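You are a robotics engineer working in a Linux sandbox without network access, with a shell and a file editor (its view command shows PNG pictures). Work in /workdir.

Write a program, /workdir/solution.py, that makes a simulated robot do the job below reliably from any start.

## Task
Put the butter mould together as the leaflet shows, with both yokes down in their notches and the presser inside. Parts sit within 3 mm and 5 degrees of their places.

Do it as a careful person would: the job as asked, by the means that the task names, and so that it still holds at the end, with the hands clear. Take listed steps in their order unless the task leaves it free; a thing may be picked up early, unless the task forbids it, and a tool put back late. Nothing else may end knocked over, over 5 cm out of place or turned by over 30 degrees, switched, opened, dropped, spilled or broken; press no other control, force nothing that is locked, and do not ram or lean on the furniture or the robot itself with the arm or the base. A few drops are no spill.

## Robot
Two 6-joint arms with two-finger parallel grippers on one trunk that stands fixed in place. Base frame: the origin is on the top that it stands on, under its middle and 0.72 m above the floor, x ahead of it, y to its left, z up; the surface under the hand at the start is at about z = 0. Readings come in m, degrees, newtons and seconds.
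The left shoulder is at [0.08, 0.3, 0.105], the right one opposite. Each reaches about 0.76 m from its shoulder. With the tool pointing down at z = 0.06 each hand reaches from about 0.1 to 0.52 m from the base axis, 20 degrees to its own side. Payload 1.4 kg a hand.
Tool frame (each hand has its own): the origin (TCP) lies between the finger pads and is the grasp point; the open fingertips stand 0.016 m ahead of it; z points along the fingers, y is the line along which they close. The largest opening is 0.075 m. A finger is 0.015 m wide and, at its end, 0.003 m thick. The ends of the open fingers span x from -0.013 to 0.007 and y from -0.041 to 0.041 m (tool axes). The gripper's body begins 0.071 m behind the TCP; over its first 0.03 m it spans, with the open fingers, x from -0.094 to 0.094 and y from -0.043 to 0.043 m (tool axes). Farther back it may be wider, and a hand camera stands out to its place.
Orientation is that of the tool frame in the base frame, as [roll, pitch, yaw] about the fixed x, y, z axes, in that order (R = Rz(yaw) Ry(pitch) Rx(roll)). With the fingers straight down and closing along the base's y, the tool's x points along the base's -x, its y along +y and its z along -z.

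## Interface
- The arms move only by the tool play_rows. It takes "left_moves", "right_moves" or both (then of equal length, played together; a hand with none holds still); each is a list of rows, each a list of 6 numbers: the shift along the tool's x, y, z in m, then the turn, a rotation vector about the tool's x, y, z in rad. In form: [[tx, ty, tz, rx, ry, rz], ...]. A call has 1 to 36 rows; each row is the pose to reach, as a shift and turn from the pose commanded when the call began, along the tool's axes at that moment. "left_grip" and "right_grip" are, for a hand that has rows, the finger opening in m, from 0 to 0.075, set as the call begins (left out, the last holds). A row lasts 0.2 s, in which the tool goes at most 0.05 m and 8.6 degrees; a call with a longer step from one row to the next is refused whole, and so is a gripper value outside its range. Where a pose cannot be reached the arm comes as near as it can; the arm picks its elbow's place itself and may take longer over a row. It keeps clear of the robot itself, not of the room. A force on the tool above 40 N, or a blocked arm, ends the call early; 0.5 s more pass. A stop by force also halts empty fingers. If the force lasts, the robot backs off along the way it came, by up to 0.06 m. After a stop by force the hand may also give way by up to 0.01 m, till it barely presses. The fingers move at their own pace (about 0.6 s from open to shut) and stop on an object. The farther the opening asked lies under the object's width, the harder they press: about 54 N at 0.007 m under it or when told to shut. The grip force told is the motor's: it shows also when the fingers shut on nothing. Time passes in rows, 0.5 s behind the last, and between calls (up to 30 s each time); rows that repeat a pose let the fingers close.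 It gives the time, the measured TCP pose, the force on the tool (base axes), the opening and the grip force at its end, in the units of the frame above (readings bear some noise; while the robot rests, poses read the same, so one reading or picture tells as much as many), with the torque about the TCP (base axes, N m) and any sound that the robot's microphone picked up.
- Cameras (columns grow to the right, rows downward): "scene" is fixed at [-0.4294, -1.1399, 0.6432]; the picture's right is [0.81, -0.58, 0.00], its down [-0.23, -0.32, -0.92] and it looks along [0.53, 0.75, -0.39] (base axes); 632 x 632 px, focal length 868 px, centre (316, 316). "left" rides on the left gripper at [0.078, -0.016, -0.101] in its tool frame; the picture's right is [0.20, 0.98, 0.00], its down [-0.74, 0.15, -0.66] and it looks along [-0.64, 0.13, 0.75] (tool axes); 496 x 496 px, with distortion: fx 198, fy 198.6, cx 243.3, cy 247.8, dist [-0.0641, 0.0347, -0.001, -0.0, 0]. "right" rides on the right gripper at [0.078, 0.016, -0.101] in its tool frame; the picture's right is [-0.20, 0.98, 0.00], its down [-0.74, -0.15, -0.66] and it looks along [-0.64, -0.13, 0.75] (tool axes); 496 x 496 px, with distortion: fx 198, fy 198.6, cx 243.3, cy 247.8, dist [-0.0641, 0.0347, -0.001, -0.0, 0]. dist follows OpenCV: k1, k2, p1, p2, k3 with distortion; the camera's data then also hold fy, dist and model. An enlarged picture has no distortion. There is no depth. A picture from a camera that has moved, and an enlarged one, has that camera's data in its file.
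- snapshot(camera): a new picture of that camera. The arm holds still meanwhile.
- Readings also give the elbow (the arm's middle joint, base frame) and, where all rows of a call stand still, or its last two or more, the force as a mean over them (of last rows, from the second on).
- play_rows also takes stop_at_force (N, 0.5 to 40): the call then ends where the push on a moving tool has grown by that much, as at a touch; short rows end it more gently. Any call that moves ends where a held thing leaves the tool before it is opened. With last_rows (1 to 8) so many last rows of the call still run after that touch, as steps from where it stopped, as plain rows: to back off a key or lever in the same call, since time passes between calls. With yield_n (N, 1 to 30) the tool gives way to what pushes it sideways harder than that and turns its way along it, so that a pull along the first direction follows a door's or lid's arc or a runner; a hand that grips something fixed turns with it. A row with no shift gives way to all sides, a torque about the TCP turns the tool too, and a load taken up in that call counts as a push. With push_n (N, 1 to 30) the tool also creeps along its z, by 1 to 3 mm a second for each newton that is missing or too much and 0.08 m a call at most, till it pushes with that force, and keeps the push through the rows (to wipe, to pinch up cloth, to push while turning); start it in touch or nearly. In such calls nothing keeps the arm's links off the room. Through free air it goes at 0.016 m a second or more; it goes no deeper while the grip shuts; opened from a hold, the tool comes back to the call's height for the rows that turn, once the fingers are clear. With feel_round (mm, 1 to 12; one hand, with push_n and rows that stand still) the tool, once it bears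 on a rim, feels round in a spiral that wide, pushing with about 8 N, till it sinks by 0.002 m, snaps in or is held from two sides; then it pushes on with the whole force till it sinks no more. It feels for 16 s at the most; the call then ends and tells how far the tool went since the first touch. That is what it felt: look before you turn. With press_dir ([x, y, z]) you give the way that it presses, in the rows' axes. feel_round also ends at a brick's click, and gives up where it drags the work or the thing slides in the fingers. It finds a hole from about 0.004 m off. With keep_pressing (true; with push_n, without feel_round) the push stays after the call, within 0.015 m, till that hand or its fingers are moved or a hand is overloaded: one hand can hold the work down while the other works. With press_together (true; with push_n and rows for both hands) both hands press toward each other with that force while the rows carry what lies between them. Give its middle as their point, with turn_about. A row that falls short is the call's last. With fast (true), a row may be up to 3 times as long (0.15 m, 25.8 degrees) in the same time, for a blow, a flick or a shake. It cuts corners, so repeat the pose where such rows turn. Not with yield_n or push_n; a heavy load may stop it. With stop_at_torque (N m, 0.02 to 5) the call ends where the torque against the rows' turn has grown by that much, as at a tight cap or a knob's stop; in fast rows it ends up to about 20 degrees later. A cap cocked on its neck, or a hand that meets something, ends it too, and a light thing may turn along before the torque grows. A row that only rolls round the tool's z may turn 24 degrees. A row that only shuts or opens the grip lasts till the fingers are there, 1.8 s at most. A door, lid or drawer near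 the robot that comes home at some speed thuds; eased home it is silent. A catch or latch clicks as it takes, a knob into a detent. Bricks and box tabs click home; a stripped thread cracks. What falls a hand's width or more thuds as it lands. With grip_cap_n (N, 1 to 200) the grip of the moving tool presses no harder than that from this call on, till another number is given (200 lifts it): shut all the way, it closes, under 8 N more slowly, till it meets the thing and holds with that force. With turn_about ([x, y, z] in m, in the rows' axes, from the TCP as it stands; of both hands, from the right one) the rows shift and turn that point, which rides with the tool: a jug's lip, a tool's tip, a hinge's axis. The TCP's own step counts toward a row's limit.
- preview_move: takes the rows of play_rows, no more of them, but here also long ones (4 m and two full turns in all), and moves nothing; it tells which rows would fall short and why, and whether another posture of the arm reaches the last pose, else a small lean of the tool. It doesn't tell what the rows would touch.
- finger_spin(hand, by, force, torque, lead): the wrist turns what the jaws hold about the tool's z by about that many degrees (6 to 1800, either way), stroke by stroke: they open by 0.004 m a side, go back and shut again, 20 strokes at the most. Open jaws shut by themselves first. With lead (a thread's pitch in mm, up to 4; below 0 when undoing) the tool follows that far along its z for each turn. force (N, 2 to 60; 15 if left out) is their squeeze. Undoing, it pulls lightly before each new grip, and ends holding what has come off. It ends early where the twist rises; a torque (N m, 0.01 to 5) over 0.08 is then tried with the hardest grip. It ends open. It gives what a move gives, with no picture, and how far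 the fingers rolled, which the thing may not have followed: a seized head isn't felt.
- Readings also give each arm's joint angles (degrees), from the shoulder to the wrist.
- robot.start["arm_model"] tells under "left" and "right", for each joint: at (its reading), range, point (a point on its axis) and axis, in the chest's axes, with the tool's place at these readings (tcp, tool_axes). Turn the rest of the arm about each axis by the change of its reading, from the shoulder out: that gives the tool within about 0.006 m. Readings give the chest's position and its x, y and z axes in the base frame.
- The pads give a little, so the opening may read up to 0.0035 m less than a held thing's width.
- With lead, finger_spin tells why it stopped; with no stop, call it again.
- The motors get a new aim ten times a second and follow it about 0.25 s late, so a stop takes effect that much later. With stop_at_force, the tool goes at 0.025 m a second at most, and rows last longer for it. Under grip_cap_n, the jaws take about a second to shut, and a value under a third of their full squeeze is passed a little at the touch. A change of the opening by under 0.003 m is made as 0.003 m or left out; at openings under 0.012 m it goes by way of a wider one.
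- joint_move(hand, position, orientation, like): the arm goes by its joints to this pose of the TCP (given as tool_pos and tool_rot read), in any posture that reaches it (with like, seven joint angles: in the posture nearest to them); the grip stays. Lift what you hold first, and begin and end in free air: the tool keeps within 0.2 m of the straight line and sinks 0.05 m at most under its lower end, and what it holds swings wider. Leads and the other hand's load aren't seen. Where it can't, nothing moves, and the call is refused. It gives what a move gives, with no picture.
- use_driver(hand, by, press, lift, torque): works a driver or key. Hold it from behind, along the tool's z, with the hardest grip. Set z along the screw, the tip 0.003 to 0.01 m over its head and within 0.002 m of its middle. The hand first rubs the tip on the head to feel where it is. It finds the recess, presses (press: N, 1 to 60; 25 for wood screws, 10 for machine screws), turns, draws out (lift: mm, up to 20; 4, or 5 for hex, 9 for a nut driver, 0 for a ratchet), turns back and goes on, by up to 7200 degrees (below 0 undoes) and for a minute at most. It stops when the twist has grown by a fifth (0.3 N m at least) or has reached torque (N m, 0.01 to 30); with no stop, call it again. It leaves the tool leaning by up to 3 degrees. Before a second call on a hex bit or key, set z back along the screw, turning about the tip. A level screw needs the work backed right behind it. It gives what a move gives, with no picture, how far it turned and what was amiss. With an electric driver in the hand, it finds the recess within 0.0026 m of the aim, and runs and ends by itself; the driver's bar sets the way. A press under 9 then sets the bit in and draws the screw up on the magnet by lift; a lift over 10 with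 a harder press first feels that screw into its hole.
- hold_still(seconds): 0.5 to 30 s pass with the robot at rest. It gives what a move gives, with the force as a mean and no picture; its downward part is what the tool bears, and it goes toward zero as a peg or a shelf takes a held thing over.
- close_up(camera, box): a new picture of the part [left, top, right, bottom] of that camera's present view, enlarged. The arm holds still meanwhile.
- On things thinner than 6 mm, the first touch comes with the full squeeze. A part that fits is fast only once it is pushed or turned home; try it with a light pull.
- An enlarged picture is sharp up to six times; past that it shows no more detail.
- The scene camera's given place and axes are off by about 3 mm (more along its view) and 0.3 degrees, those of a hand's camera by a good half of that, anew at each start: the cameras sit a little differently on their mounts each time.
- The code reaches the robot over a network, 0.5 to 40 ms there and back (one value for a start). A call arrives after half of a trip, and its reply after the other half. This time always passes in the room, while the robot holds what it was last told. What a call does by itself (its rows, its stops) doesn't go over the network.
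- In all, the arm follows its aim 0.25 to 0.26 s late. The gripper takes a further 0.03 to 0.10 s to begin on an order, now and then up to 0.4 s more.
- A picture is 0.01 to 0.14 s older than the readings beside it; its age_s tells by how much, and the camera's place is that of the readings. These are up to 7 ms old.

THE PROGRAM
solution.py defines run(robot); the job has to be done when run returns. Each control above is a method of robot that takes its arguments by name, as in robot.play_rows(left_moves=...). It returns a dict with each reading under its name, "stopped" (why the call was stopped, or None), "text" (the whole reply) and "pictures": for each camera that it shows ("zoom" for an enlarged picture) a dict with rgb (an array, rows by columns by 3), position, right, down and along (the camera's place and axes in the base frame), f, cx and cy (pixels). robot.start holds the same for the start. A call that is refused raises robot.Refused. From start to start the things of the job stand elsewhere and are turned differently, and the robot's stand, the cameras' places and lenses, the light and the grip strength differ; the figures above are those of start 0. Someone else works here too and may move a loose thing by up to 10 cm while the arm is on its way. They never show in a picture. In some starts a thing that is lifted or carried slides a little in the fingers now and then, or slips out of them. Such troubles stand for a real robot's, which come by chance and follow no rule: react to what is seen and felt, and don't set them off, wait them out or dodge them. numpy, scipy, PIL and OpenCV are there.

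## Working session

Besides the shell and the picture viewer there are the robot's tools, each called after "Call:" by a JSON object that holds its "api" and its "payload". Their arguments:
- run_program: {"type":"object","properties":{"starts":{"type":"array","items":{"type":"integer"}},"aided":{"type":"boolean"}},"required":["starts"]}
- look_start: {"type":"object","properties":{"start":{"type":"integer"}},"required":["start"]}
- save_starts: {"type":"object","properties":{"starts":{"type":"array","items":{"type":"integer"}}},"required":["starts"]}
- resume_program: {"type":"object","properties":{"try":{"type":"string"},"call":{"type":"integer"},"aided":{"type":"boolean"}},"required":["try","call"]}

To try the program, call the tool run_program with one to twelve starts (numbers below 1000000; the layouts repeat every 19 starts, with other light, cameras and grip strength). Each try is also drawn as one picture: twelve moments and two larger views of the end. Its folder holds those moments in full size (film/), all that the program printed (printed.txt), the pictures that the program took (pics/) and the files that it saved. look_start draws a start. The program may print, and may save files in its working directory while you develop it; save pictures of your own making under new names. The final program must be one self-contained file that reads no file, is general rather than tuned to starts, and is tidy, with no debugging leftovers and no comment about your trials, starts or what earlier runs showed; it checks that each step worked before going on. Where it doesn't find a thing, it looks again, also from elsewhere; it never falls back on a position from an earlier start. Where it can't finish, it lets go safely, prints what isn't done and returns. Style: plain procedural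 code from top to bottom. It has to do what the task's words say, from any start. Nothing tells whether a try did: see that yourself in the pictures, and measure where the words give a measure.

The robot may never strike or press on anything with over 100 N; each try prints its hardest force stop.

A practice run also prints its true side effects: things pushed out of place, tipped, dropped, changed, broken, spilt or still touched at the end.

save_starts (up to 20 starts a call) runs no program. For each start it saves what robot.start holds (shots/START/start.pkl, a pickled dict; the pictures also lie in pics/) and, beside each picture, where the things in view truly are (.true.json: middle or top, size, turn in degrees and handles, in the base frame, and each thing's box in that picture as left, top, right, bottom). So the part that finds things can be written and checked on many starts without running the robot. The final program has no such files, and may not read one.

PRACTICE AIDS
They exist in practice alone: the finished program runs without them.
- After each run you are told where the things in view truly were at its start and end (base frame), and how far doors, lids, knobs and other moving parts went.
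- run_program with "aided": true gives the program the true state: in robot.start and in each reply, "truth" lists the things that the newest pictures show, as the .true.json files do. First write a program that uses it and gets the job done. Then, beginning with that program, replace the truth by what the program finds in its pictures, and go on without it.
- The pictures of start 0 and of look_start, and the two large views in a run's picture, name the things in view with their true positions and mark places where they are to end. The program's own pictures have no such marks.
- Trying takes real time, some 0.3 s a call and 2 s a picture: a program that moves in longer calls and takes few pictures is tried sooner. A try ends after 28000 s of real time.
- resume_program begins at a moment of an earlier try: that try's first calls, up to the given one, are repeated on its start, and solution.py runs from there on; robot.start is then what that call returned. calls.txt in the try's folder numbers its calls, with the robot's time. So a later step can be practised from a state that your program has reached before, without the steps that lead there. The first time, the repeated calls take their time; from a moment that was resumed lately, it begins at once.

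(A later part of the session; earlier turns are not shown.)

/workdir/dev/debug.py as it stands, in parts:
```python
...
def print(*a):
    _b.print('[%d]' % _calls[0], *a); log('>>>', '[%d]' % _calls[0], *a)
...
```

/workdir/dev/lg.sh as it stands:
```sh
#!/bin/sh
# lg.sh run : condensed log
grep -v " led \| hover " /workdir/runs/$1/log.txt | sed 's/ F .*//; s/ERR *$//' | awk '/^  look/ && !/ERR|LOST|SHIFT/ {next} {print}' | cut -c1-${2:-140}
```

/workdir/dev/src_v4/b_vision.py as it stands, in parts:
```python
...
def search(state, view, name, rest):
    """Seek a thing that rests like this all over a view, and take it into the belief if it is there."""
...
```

```bash
cd /workdir; ls runs/028_start51 | grep -v "^[uv][0-9]\|^st\|^fit"; ls runs/028_start51/film; for s in 40 52 60 57; do echo == $s; dev/lg.sh 028_start$s 150 | grep -B6 -A6 Setback | head -70; done
```

```text
calls.txt
film
film.png
log.txt
pics
printed.txt
solution.py
00_0s.png
01_34s.png
02_59s.png
03_84s.png
04_113s.png
05_143s.png
06_177s.png
07_232s.png
08_290s.png
09_363s.png
10_456s.png
11_547s.png
== 40
   sought presser near [ 292.7 -483.6   49.2] 0.9s
  look 79 c246 right base:209/0.89 end2:34/0.47 LOST ['presser'] 
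   sought presser near [ 292.7 -483.6   49.2] 2.0s
  look 80 c247 scene base:197/0.47 endrack:140/0.50 presser:101/0.38 LOST ['presser'] 
TAKE presser right call 249 [ 0.  0. 79.] [ 0.  -0.1 -1. ]
   SHIFTED presser  [-32.3  18.9   0.   -0.    0.    1.4]
>>> [251] Setback: presser has been moved
TAKE presser right call 251 [ 0.  0. 79.] [ 0.1 -0.1 -1. ]
   FOUND presser [ 218.4 -461.7   49. ] up [-0. -0. 10.] 1.7s
>>> [254] Setback: presser has been moved
TAKE presser right call 254 [ 0.  0. 79.] [ 0.1  0.  -1. ]
 fit presser call 266 right (-1, 1) hold [ 0.4  0.5 79.4]
  look 91 c278 right base:21/0.95 yoke2:95/0.51 presser:39/0.85   ERR presser[ 1  2 -1]
      end [ 1.   0.2 -0.7] [-0.2  0.1 -0.1]
  base moved [-0.1 -0.8] -0.0 q [ 25.  -3. 112.  61.  -0. -18.]
>>> [286] The mould is put together.
== 52
  look 63 c184 left base:144/0.71 side2:21/0.57 yoke1:71/0.89   ERR yoke1[-3  0  0]
TAKE yoke 1 right call 193 [ 0.   0.  44.4] [-0.1  0.  -1. ]
  look 68 c203 right yoke1:68/0.96   ERR yoke1[-2  0  1]
 fit yoke 1 call 205 right (1, 1) hold [ 0.8 -0.8 43.6]
      end [ 2.2 -2.9  8.6] [ 0.7 -0.5 -0.3]
  base moved [-0.1  0.4] 0.4 q [ 33. -11. 117.  66.  -0.   8.]
>>> [216] Setback: yoke 1 did not go home
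 fit yoke 1 call 218 right (1, 1) hold [ 0.5 -0.7 42.3]
      end [ 1.6 -2.   8.1] [ 0.7 -0.7 -0.8]
  base moved [-0.1 -0.1] -0.0 q [ 33. -11. 117.  66.  -0.   8.]
>>> [227] Setback: yoke 1 did not go home
 fit yoke 1 call 229 right (1, 1) hold [ 0.4 -0.7 42.3]
      end [1.2 0.5 0.1] [ 1.1  0.6 -0.4]
  base moved [ 0.2 -0. ] 0.0 q [ 33.  -9. 117.  65.  -1.   8.]
TAKE presser right call 243 [ 0.  0. 79.] [ 0.  -0.3 -1. ]
 fit presser call 254 right (1, -1) hold [ 0.5  0.8 80. ]
      end [ 0.3  1.2 -0.2] [0.4 0.3 0.1]
== 60
 fit side 2 call 32 right (1, 1) hold [-0.5 -0.7 53.2]
      end [-0.7 -0.7 -0.7] [-0.2 -0.1  0.2]
  base moved [5.9 1.5] -0.2 q [ 36.  -3. 121.  53.  -3.  -5.]
TAKE side 1 left call 49 [ 0.  0. 52.] [ 0.3  0.  -1. ]
  look 20 c60 left base:92/0.96 side1:164/0.98   ERR side1[ 3 -1  0]
>>> [62]   !! play_rows stopped in row 11 (left hand): the held thing left the tool; the commanded pose is now the measured one []
>>> [63] Setback: side 1 has left the fingers
   sought side 1 near [342.4  16.6 101.8] 6.5s
  look 21 c66 right base:175/0.92 LOST ['side 1']  ERR side2[ -88 -173    4]
   FOUND side 1 [342.9  15.1  46.5] up [-0.   0.1 10. ] 7.4s
TAKE side 1 left call 70 [ 0.  0. 52.] [ 0.1  0.  -1. ]
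  look 26 c79 left base:124/0.98 side1:172/0.94   ERR side1[ 2 -2  2]
STAND side 1 call 81
--
      leans -0.3 5.5
  look 58 c170 right base:208/0.98 end1:39/0.69   ERR end1[ 3  0 -1] side2-tilt6/5
  look 59 c171 scene base:232/0.87   ERR end1[ 2  1 -1] side2-tilt6/5
      leans -0.3 5.4
      end [-3.5  1.3 52.6] [ 0.2  0.8 -0.3]
  base moved [0.  0.3] -0.1 q [30.  5. 99. 71. 13. 79.]
>>> [171] Setback: end 1 has not found both housings
 fit end 1 call 173 right (-1, 1) hold [-0.3 -1.  53.6]
  look 60 c176 right base:169/0.99 end1:55/0.78   ERR side2-tilt6/6
   SHIFTED end 1 held [-3.7 -0.1 -1.8 -0.1  3.5  0.1]
  look 61 c177 scene base:273/0.85 end1:48/0.73   ERR end1[-2 -1 -2] end1-tilt0/3 side2-tilt6/6
  look 62 c182 right base:165/0.90 end1:57/0.65   ERR end1[-1 -1 -2] end1-tilt3/0 side2-tilt6/6
  look 63 c184 right base:212/0.96 end1:41/0.68   ERR end1[-3 -1 -2] end1-tilt3/0 side2-tilt4/4
== 57
  base moved [-0.7 -0.4] 0.4 q [ 24.   4. 106.  68.   7.  64.]
TAKE presser right call 237 [ 0.  0. 79.] [ 0.3  0.  -1. ]
  look 86 c245 right presser:95/0.99   ERR presser[ 3  2 -1]
 fit presser call 247 right (-1, 1) hold [ 1.4 -0.4 79.6]
>>> [248]   !! play_rows stopped in row 5 (right hand): the held thing left the tool; the commanded pose is now the measured one ['heard: thud']
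  base moved [ 0. -0.] -0.0 q [-39.  -7.  89.  82.   5.  19.]
>>> [249] Setback: presser has left the fingers
   FOUND presser [ 230.4 -467.7   44.5] up [-0.5  0.1 10. ] 1.8s
  look 87 c251 right    ERR presser-tilt0/3
  look 88 c253 right    ERR presser-tilt0/3
TAKE presser right call 253 [ 0.  0. 79.] [ 0.  -0.1 -1. ]
  look 89 c255 right    ERR presser-tilt0/2
  look 90 c258 right    ERR presser-tilt0/2
```

View /workdir/runs/028_start53/film.png

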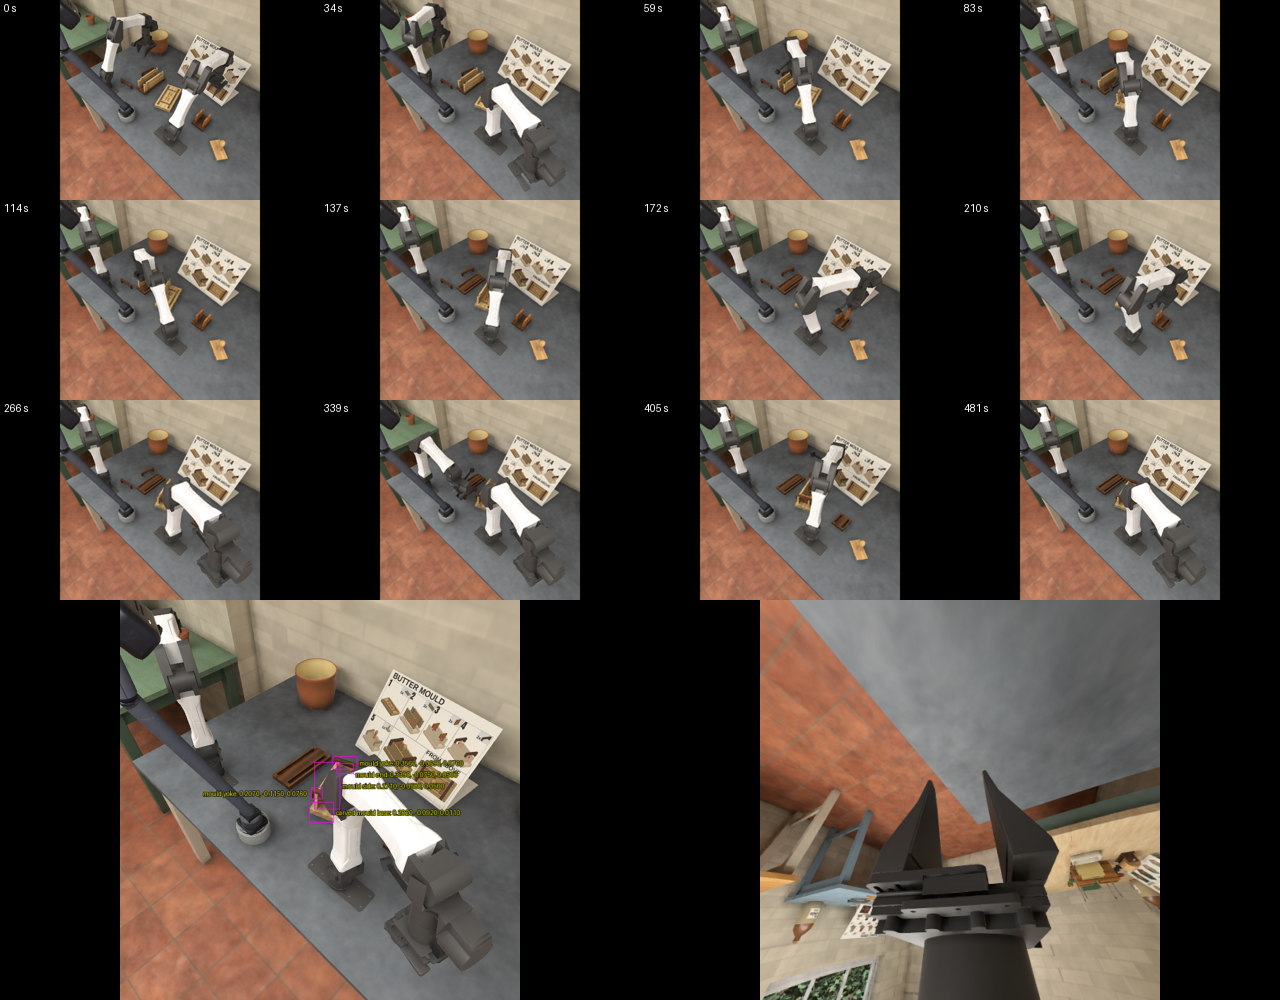

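```bash
cd /workdir; sed -n '/fit yoke 1 call 205/,/TAKE presser/p' runs/028_start52/log.txt | cut -c1-170; sed -n '/fit end 1/,/TAKE yoke/p' runs/028_start60/log.txt | cut -c1-150 | head -70
```

```text
 fit yoke 1 call 205 right (1, 1) hold [ 0.8 -0.8 43.6]
  look 69 c207 right base:237/0.79 yoke1:64/0.72  
  look 70 c208 scene base:233/0.95 yoke1:99/0.71  
      hover [ 5.6 -6.  42.4] [ 0.3 11.3 -0.1] F [0.9, 1.2, 1.3]
      led [ 2.1 -3.4  7.2] [-7.8 -0.2 -0.4] F [-1.6, -3.9, 2.1]
      led [ 2.8 -1.6  7.4] [ 0.5 -0.5 -0.1] F [-3.6, -2.1, 12.6]
  look 71 c215 right base:263/0.95 yoke1:62/0.69  
  look 72 c216 scene base:238/0.97 siderack:77/0.54 yoke1:74/0.93  
      end [ 2.2 -2.9  8.6] [ 0.7 -0.5 -0.3] F 
  base moved [-0.1  0.4] 0.4 q [ 33. -11. 117.  66.  -0.   8.]
>>> [216] Setback: yoke 1 did not go home
 fit yoke 1 call 218 right (1, 1) hold [ 0.5 -0.7 42.3]
  look 73 c220 right base:242/0.87 yoke1:64/0.69  
  look 74 c221 scene base:224/0.95 yoke1:100/0.87  
      hover [ 5.3 -5.6 42.4] [-0.2 11.3  0.2] F [1.8, 1.9, 0.8]
      led [ 2.1 -3.5  7.1] [-7.9 -0.  -0.5] F [-1.5, -4.9, 2.2]
      led [ 1.6 -1.6  6.7] [ 0.8 -0.3 -0.8] F [-3.8, -2.2, 13.0]
  look 75 c226 right base:263/0.93 yoke1:62/0.74  
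  look 76 c227 scene base:243/0.98 siderack:76/0.47 yoke1:70/0.79  
      end [ 1.6 -2.   8.1] [ 0.7 -0.7 -0.8] F 
  base moved [-0.1 -0.1] -0.0 q [ 33. -11. 117.  66.  -0.   8.]
>>> [227] Setback: yoke 1 did not go home
 fit yoke 1 call 229 right (1, 1) hold [ 0.4 -0.7 42.3]
  look 77 c231 right base:245/0.90 yoke1:64/0.67  
  look 78 c232 scene base:230/0.97 yoke1:99/0.75  
      hover [ 4.9 -5.6 41.2] [-0.1 11.2  0.3] F [-0.9, 0.6, -0.7]
      led [ 2.  -2.7  6.8] [-7.6 -0.1 -0.5] F [-1.5, -3.6, 1.8]
      led [ 1.4  0.7 -1.1] [ 1.1  0.8 -0.1] F [-3.4, -1.8, 6.2]
  look 79 c237 right base:256/0.92 yoke1:57/0.82  
  look 80 c238 scene base:239/0.99 yoke1:66/0.80 yoke2:95/0.56  
      end [1.2 0.5 0.1] [ 1.1  0.6 -0.4] F 
  base moved [ 0.2 -0. ] 0.0 q [ 33.  -9. 117.  65.  -1.   8.]
  look 81 c242 right base:242/0.89 end1:36/0.58  
  look 82 c243 scene base:236/0.97 side1:154/0.45 end2:46/0.59 yoke2:92/0.55  
TAKE presser right call 243 [ 0.  0. 79.] [ 0.  -0.3 -1. ]
 fit end 1 call 143 right (1, 1) hold [ 0.4 -0.3 53.3]
  look 44 c145 right base:209/0.89 end1:56/0.79  
  look 45 c146 scene base:302/0.91 end1:67/0.84   ERR end1[ 2 -2 -2]
  settle [ 1.8 -2.5 -2.1] [-0.3 -0.5 -0.1]
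      hover [-7.1  5.5 90.1] [ 0.1  0.6 45.1] F [-1.1, -0.7, -2.7]
      led [-2.4 -0.3 57.4] [ 0.5  0.8 -0.4] F [2.1, 1.5, 1.6]
  look 46 c152 right base:217/0.97 end1:43/0.72   ERR end1[ 2  0 -1] side2-tilt6/6
  look 47 c153 scene base:231/0.88   ERR end1[ 2  1 -1] side2-tilt6/5
      leans -0.2 5.4
      led [-3.5  0.1 52.4] [-0.2  0.8 -0.4] F [-2.9, -2.6, -2.4]
  look 48 c155 right base:213/0.96 end1:41/0.71   ERR end1[ 3  0 -1] side2-tilt6/6
  look 49 c156 scene base:234/0.88   ERR end1[ 3  1 -1] side2-tilt6/5
      leans -0.2 5.4
      led [-3.3  0.7 52.3] [-0.1  0.8 -0.3] F [-3.3, -2.6, -2.4]
  look 50 c158 right base:215/0.97 end1:40/0.72   ERR end1[ 3  1 -2] side2-tilt6/6
  look 51 c159 scene base:232/0.89   ERR end1[ 2  0 -1] side2-tilt6/5
      leans -0.2 5.4
      led [-3.1  0.7 52.6] [ 0.1  0.8 -0.2] F [-2.1, -0.5, -0.5]
  look 52 c161 right base:215/0.96 end1:40/0.78   ERR end1[ 2  0 -1] side2-tilt6/5
  look 53 c162 scene base:232/0.89   ERR end1[ 3  0 -1] side2-tilt6/5
      leans -0.3 5.2
      led [-3.5  0.7 51.4] [ 0.1  0.9 -0.3] F [-3.2, -1.7, -2.1]
  look 54 c164 right base:210/0.97 end1:39/0.77   ERR end1[ 2  0 -1] side2-tilt6/5
  look 55 c165 scene base:232/0.89 end1:16/0.44   ERR end1[ 2  1 -1] side2-tilt6/5
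      leans -0.3 5.3
      led [-3.4  1.1 52.1] [ 0.1  0.8 -0.3] F [-2.2, -1.7, -1.0]
  look 56 c167 right base:210/0.96 end1:39/0.64   ERR end1[ 2  0 -1] side2-tilt6/6
  look 57 c168 scene base:232/0.89 end1:16/0.50   ERR end1[ 3  1 -1] side2-tilt6/5
      leans -0.3 5.5
      led [-3.3  1.5 52.6] [ 0.2  0.9 -0.4] F [-3.2, -2.2, -2.2]
  look 58 c170 right base:208/0.98 end1:39/0.69   ERR end1[ 3  0 -1] side2-tilt6/5
  look 59 c171 scene base:232/0.87   ERR end1[ 2  1 -1] side2-tilt6/5
      leans -0.3 5.4
      end [-3.5  1.3 52.6] [ 0.2  0.8 -0.3] F 
  base moved [0.  0.3] -0.1 q [30.  5. 99. 71. 13. 79.]
>>> [171] Setback: end 1 has not found both housings
 fit end 1 call 173 right (-1, 1) hold [-0.3 -1.  53.6]
  look 60 c176 right base:169/0.99 end1:55/0.78   ERR side2-tilt6/6
   SHIFTED end 1 held [-3.7 -0.1 -1.8 -0.1  3.5  0.1]
  look 61 c177 scene base:273/0.85 end1:48/0.73   ERR end1[-2 -1 -2] end1-tilt0/3 side2-tilt6/6
  look 62 c182 right base:165/0.90 end1:57/0.65   ERR end1[-1 -1 -2] end1-tilt3/0 side2-tilt6/6
      hover [-3.5  4.2 88.8] [-0.1 -0.3 45. ] F 
      led [ 3.8 -0.6 56. ] [ 0.1 -0.8 -0.2] F [2.8, 1.1, 1.5]
  look 63 c184 right base:212/0.96 end1:41/0.68   ERR end1[-3 -1 -2] end1-tilt3/0 side2-tilt4/4
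  look 64 c185 scene base:237/0.88 end1:27/0.74   ERR end1[-3 -1 -1] side2-tilt4/4
      leans 3.6 -0.1
      led [ 0.1 -0.6 53.9] [-0.1 -0.7  0.5] F [0.8, 0.3, 0.1]
  look 65 c187 right base:210/0.97 end1:38/0.63   ERR end1[-2 -2 -1] end1-tilt3/1 side2-tilt2/2
  look 66 c188 scene base:243/0.89 end1:28/0.75   ERR end1[-3 -1 -1] side2-tilt2/2
      leans 2.3 -0.1
      led [-1.   0.1 53.7] [ 0.  -0.6  0.4] F [2.2, 1.0, 1.0]
  look 67 c190 right base:215/0.98 end1:37/0.68   ERR end1[-2  0 -1]
  look 68 c191 scene base:258/0.88 end1:26/0.77   ERR end1[-2  0 -1]
      leans 1.3 -0.1
      led [ 2.5  0.3 31.7] [ 0.1 -0.6  0. ] F [0.9, -0.2, 1.2]
      led [ 1.2  0.5 10.2] [ 0.   0.1 -0. ] F [0.6, -1.0, 1.8]
      led [0.5 0.8 0.9] [ 0.1  0.3 -0. ] F [-0.6, -0.2, 0.9]
      led [-0.4  0.1 -2.6] [-0.2  0.4  0.1] F [-3.4, -0.6, 5.9]
  look 69 c197 right base:149/0.97  
  look 70 c198 scene base:246/0.85  
      end [-0.7 -0.4 -1.6] [-0.3  0.6 -0.2] F 
  base moved [-0.2 -0.2] 0.1 q [  29.    9.  107.   66.  -19. -102.]
  look 71 c202 right base:229/0.92 end1:64/0.50  
  look 72 c203 scene base:279/0.82 side2:178/0.59 end1:34/0.59  
TAKE end 2 right call 203 [ 0.  0. 54.] [ 0.3  0.  -1. ]
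  look 73 c205 right   
  look 74 c209 right   
  look 75 c217 right end2:54/0.81  
 fit end 2 call 219 right (1, 1) hold [-0.1 -0.6 52.6]
  look 76 c221 right base:295/0.70 end2:54/0.83  
```

```bash
cd /workdir; cat dev/ed.py; cat dev/x_recover.py dev/t_c.py; ls runs/026_start42 | grep -v "^[uv][0-9]" | tr '\n' ' '; dev/lg.sh 026_start42 | sed -n '/TAKE presser/,$p' | head -60
```

```text
import glob
def sub(a,b):
    fs=[f for f in glob.glob('/workdir/src/*.py') if a in open(f).read()]
    assert len(fs)==1,(len(fs),a[:80]); s=open(fs[0]).read(); assert s.count(a)==1,(s.count(a),a[:80]); open(fs[0],'w').write(s.replace(a,b))
def redef(name,new):
    import re
    fs=[f for f in glob.glob('/workdir/src/*.py') if ('\ndef %s('%name) in open(f).read()]; assert len(fs)==1,name
    s=open(fs[0]).read(); i=s.index('\ndef %s('%name)+1; m=re.search(r'\n\n\n(?=\S)',s[i:]); j=i+m.start()+1 if m else len(s)
    if not new.strip(): j+=2
    open(fs[0],'w').write(s[:i]+(new.strip('\n')+'\n' if new.strip() else '')+s[j:])


def run(robot):
    import glob as _g
    p = tool_reading(robot.start, 'left')[:3, 3], tool_reading(robot.start, 'right')[:3, 3]
    best = None
    for f in _g.glob('/workdir/runs/*/drop*.pkl'):
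        s = _pickle.load(open(f, 'rb')); d = sum(norm(tool_at(s['arms'][h], s['arms'][h]['q'])[:3, 3] - x) for h, x in zip(HANDS, p))
        if best is None or d < best[0]: best = d, f
    print(best); state = undump(robot, best[1])
    names = [n for n in state['lost'] if n not in state['near']] or list(state['lost'])
    for n in names:
        if n in state['belief']['pose']: state['near'][n] = state['belief']['pose'][n][:3, 3]; forget(state['belief'], n)
    name = names[0]
    for step in range(14):
        try:
            for arm in state['arms'].values(): withdraw(state, arm)
            dump(state, 'st%03d' % _calls[0])
            busy = [a for a in state['arms'].values() if a['load']]
            if name in state['lost'] or step == 0: seek(state, name)
            elif busy: stand_down(state, busy[0], onward_costs(state, name))
            elif state['belief']['pose'][name][2, 2] > 0.98: print('UPRIGHT'); break
            else:
                _, arm, hold = choose_grasp(state, [name]); pick(state, arm, name, hold)
        except (Setback, robot.Refused) as e:
            print('Setback', e); state['setbacks'] += 1
            if state['setbacks'] > 4: break
    for arm in state['arms'].values(): withdraw(state, arm)
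    park(state); look(state, 'scene')
    for t in state['robot'].truth or []:
        if kind_of(name)[:5] in t['name'].split()[-1]: print(t['name'], t['centre'], t['tilt'])
import sys; sys.path.insert(0,'/workdir/dev')
from lib import *
np.set_printoptions(precision=1)
_b=best_spot
def best_spot(*a):
    r=_b(*a); print('   spot',a[1]['hand'],'%.1f'%r[0],None if r[2] is None else (r[2][:3,3]*1e3,r[2][2,:3])); return r
for f,name in zip(sys.argv[1::2],sys.argv[2::2]):
    s=pickle.load(open('/workdir/runs/'+f+'.pkl','rb')); s.setdefault('hint',{}); s['setbacks']=0; t=time.time()
    arm=[a for a in s['arms'].values() if a['load']]
    try:
        if arm: best_spot(s,arm[0],name,inv(s['belief']['pose'][name])[None],[0],onward_costs(s,name)); print(f,'held')
        else:
            n,arm,h=choose_grasp(s,[name]); print(f,n,arm['hand'],h[:3,3]*1e3,h[:3,2],'%.1fs'%(time.time()-t))
    except Setback as e: print(f,e)
calls.txt film film.png fit030.pkl fit057.pkl fit085.pkl fit118.pkl fit153.pkl fit167.pkl fit201.pkl fit244.pkl log.txt pics printed.txt solution.py st002.pkl st028.pkl st045.pkl st055.pkl st074.pkl st083.pkl st107.pkl st116.pkl st139.pkl st151.pkl st165.pkl st184.pkl st199.pkl st216.pkl st227.pkl st231.pkl st242.pkl st246.pkl st290.pkl st294.pkl st296.pkl st298.pkl st300.pkl st302.pkl TAKE presser right call 216 [ 0.  0. 86.] [-0.   0.3 -1. ]
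>>> [226]   !! play_rows stopped in row 8 (right hand): the held thing left the tool; the commanded pose is now the measured one []
>>> [227] Setback: presser has left the fingers
   FOUND presser [ 428.  -401.6   50. ] up [-0.  0. 10.] 3.2s
TAKE presser right call 231 [ 0.  0. 86.] [ 0.  -0.3 -1. ]
   SHIFTED presser held [ -0.1   0.2 -18.8   1.1   0.3   0.2]
  look 83 c242 right base:179/0.52 presser:116/0.97   ERR presser[-1  2  2]
 fit presser call 244 right (-1, 1) hold [ -1.8   2.4 105.7]
>>> [245]   !! play_rows stopped in row 10 (right hand): the held thing left the tool; the commanded pose is now the measured one ['heard: t
  base moved [-0.  0.] -0.0 q [ 8.  7. 67. 85.  1.  6.]
>>> [246] Setback: presser has left the fingers
   sought presser near [ 363.8 -280.7   26.6] 2.0s
  look 84 c248 right base:201/0.79 end1:30/0.30 LOST ['presser'] 
   sought presser near [ 363.8 -280.7   26.6] 2.5s
  look 85 c250 scene base:150/0.73 LOST ['presser'] 
   sought presser near [ 361.2 -286.2   43.3] 1.6s
  look 86 c252 right base:200/0.74 LOST ['presser'] 
   sought presser near [ 363.  -283.1   29.4] 1.9s
  look 87 c254 right base:207/0.66 LOST ['presser'] 
   sought presser near [ 363.  -283.1   29.4] 0.8s
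  look 88 c257 left base:184/0.81 LOST ['presser'] 
   sought presser near [ 363.  -283.1   29.4] 1.2s
  look 89 c259 left base:122/0.92 LOST ['presser'] 
   sought presser near [ 363.  -283.1   29.4] 0.8s
  look 90 c261 left  LOST ['presser'] 
   sought presser near [ 363.  -283.1   29.4] 1.2s
  look 91 c264 right base:271/0.56 LOST ['presser'] 
   sought presser near [ 363.  -283.1   29.4] 1.2s
  look 92 c266 right base:285/0.84 LOST ['presser'] 
   sought presser near [ 363.5 -280.8   29.2] 1.6s
  look 93 c268 right base:64/0.92 LOST ['presser'] 
   sought presser near [ 363.5 -280.8   29.2] 1.4s
  look 94 c270 right base:119/0.50 LOST ['presser'] 
   sought presser near [ 363.5 -280.8   29.2] 0.8s
  look 95 c273 left base:158/0.80 LOST ['presser'] 
   sought presser near [ 363.5 -280.8   29.2] 2.2s
  look 96 c275 left base:231/0.80 LOST ['presser'] 
   sought presser near [ 363.5 -280.8   29.2] 0.8s
  look 97 c277 left  LOST ['presser'] 
   sought presser near [ 363.5 -280.8   29.2] 0.8s
  look 98 c279 left  LOST ['presser'] 
   sought presser near [ 363.5 -280.8   29.2] 1.3s
  look 99 c282 right base:248/0.70 LOST ['presser'] 
   sought presser near [ 363.5 -280.8   29.2] 1.2s
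  look 100 c284 right base:266/0.56 LOST ['presser'] 
   sought presser near [ 359.8 -280.1   29.2] 1.6s
  look 101 c286 right base:194/0.82 end1:47/0.40 LOST ['presser'] 
   sought presser near [ 359.8 -280.1   29.2] 1.2s
  look 102 c288 right  LOST ['presser'] 
   sought presser near [ 361.3 -283.1   27. ] 1.4s
  look 103 c290 right base:119/0.58 LOST ['presser'] 
>>> [290] Setback: presser is not found
   FOUND presser [ 372.7 -273.3   14.7] up [-0.9  8.9 -4.5] 1.7s
  look 104 c292 right base:166/0.80 end1:29/0.31   ERR presser[ 10  10 -12] presser-tilt109/117
   SHIFTED presser  [-2.8  5.9  2.1 -0.1  1.2 -3.7]
  look 105 c294 right base:246/0.70 end1:28/0.25   ERR presser[ 6  8 -8] presser-tilt109/117
>>> [294] Setback: no grasp found for presser
  look 106 c296 right base:173/0.98 end1:49/0.59   ERR presser[ 6  8 -8] presser-tilt109/117
>>> [296] Setback: no grasp found for presser
  look 107 c298 right base:173/0.99 end1:48/0.58   ERR presser[ 6  8 -8] presser-tilt109/116
```

```bash
cd /workdir; for d in runs/01[789]* runs/02[0-6]* runs/028*; do grep -H "left the fingers\|SHIFTED.*held" $d/log.txt 2>/dev/null | sed 's/runs\///; s/\/log.txt//' ; done | cut -c1-110 | awk '{print}' | grep -v "held \[ *-\?[0-9.]* *-\?[0-9.]* *-\?[0-3]\.[0-9]* " | head -90
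```

```text
019_start15:>>> [181] Setback: yoke 2 has left the fingers
020_start21:>>> [257] DROP presser has left the fingers
020_start24:>>> [218] DROP yoke 2 has left the fingers
020_start25:>>> [34] DROP side 2 has left the fingers
023_start0:>>> [33] end 1 has left the fingers
023_start1:>>> [34] presser has left the fingers
023_start11:>>> [33] end 2 has left the fingers
023_start2:>>> [33] side 2 has left the fingers
023_start3:>>> [32] yoke 1 has left the fingers
023_start5:>>> [38] end 2 has left the fingers
023_start6:>>> [37] side 2 has left the fingers
023_start7:>>> [44] yoke 2 has left the fingers
023_start8:>>> [34] side 2 has left the fingers
023_start9:>>> [35] side 1 has left the fingers
025_start6:>>> [26] Setback side 2 has left the fingers
026_start42:>>> [227] Setback: presser has left the fingers
026_start42:>>> [246] Setback: presser has left the fingers
026_start43:>>> [57] Setback: side 1 has left the fingers
028_start57:>>> [249] Setback: presser has left the fingers
028_start60:>>> [63] Setback: side 1 has left the fingers
```

```bash
cd /workdir; for d in runs/019* runs/02[0-2]* runs/026* runs/028*; do grep -H "SHIFTED.*held" $d/log.txt 2>/dev/null | sed 's/runs\///; s/\/log.txt//' ; done | python3 -c "
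import sys,re
for l in sys.stdin:
    v=[float(x) for x in re.search(r'\[(.*)\]',l).group(1).split()]
    if abs(v[2])>3.5: print(l.strip())
"; echo; for d in runs/019* runs/02[0-2]* runs/026* runs/028*; do grep -H "^ fit " $d/log.txt; done | python3 -c "
import sys,re,collections
H=collections.defaultdict(list)
for l in sys.stdin:
    m=re.search(r'fit (\w+).*hold \[(.*)\]',l); H[m.group(1)].append(float(m.group(2).split()[2]))
for k,v in H.items(): print(k,len(v),sorted(round(x) for x in v)[-25:])
"
```

```text
020_start21:   SHIFTED side 2 held [ -1.3   0.2 -15.9  -0.1  -0.    0.1]
020_start21:   SHIFTED side 2 held [ 2.  -0.2 -5.  -0.1 -1.9 -0.1]
020_start21:   SHIFTED side 1 held [-1.1  0.  -4.1  0.   1.3  0.1]
020_start22:   SHIFTED side 2 held [  9.4   0.9 -23.5   0.1  -7.6   0. ]
020_start22:   SHIFTED yoke 2 held [ 2.3  0.1  4.7  0.   0.  -0.1]
020_start24:   SHIFTED side 2 held [ -1.7   1.2 -24.8  -0.   -0.7   0.1]
020_start28:   SHIFTED side 1 held [ 3.9 -0.  -8.  -0.  -4.  -0. ]
020_start28:   SHIFTED side 2 held [-0.6  0.  -5.2  0.   1.2  0. ]
020_start28:   SHIFTED end 1 held [ 1.7 -0.2 -4.8 -0.1  1.4  0.5]
020_start28:   SHIFTED end 2 held [  2.4  -0.  -11.5  -0.   -3.9  -0.1]
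026_start34:   SHIFTED presser held [-0.1 -0.9 -4.4 -2.6  0.6 -0. ]
026_start35:   SHIFTED side 2 held [ 3.5  0.1 -5.7  0.  -3.3  0.1]
026_start35:   SHIFTED end 2 held [ -6.2  -0.8 -22.7  -0.2  -1.   -0.1]
026_start35:   SHIFTED end 2 held [ 1.6 -0.3 -5.8  0.3  1.6  0.4]
026_start36:   SHIFTED side 2 held [ 1.2 -0.1 -4.3  0.  -1.2 -0. ]
026_start37:   SHIFTED end 1 held [ 0.6 -0.  -4.3 -0.   2.5  0. ]
026_start38:   SHIFTED side 1 held [ 0.7 -0.  -6.1 -0.   0.7  0. ]
026_start38:   SHIFTED presser held [ 6.2 -2.3 -4.1 -1.1 -3.1 -0.3]
026_start38:   SHIFTED presser held [-0.6  0.  -5.   0.   0.8  0. ]
026_start42:   SHIFTED presser held [ -0.1   0.2 -18.8   1.1   0.3   0.2]
026_start43:   SHIFTED side 1 held [ 1.7  0.2 -4.6  0.1 -1.5  0.1]
028_start42:   SHIFTED end 1 held [ 1.2  1.1 -5.3  0.1 -7.1 -0. ]
028_start42:   SHIFTED end 1 held [ 1.3 -0.5 -5.5 -0.2  1.9 -0.1]
028_start51:   SHIFTED side 1 held [-1.1 -0.  -4.4 -0.   1.6  0.1]
028_start51:   SHIFTED end 1 held [-1.7 -0.1  5.  -0.3  0.9 -0.3]
028_start57:   SHIFTED side 1 held [ -0.9  -0.3 -18.9  -0.3   0.3  -0.3]
028_start57:   SHIFTED end 1 held [-1.5  0.4  3.7 -0.2 -1.3 -0. ]
028_start57:   SHIFTED presser held [-3.3  0.1 -6.7  1.8  2.6  0.6]
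028_start58:   SHIFTED side 1 held [ -2.5  -0.9 -18.7   0.2   0.6   0.1]
028_start58:   SHIFTED side 2 held [-1.   0.1 -5.6  0.   1.  -0. ]
028_start58:   SHIFTED end 1 held [-1.7  0.9 -5.6  0.  -5.3 -0. ]
028_start60:   SHIFTED side 1 held [-1.5 -0.1 -4.  -0.   1.9  0. ]
028_start60:   SHIFTED presser held [ 1.6 -5.9 -6.1 -3.4 -0.9  1.1]

side 89 [52, 52, 52, 52, 52, 52, 52, 52, 52, 52, 52, 52, 52, 52, 53, 53, 53, 53, 53, 54, 54, 67, 70, 76, 76]
end 90 [54, 54, 54, 54, 54, 54, 54, 54, 54, 55, 55, 55, 55, 55, 55, 55, 55, 55, 55, 55, 56, 56, 59, 66, 77]
yoke 92 [45, 45, 45, 45, 45, 45, 45, 45, 45, 45, 45, 45, 45, 46, 46, 46, 46, 46, 46, 46, 46, 46, 46, 47, 48]
presser 45 [85, 85, 86, 86, 86, 86, 86, 86, 86, 86, 86, 86, 86, 86, 86, 86, 86, 86, 87, 87, 87, 87, 87, 87, 106]
```

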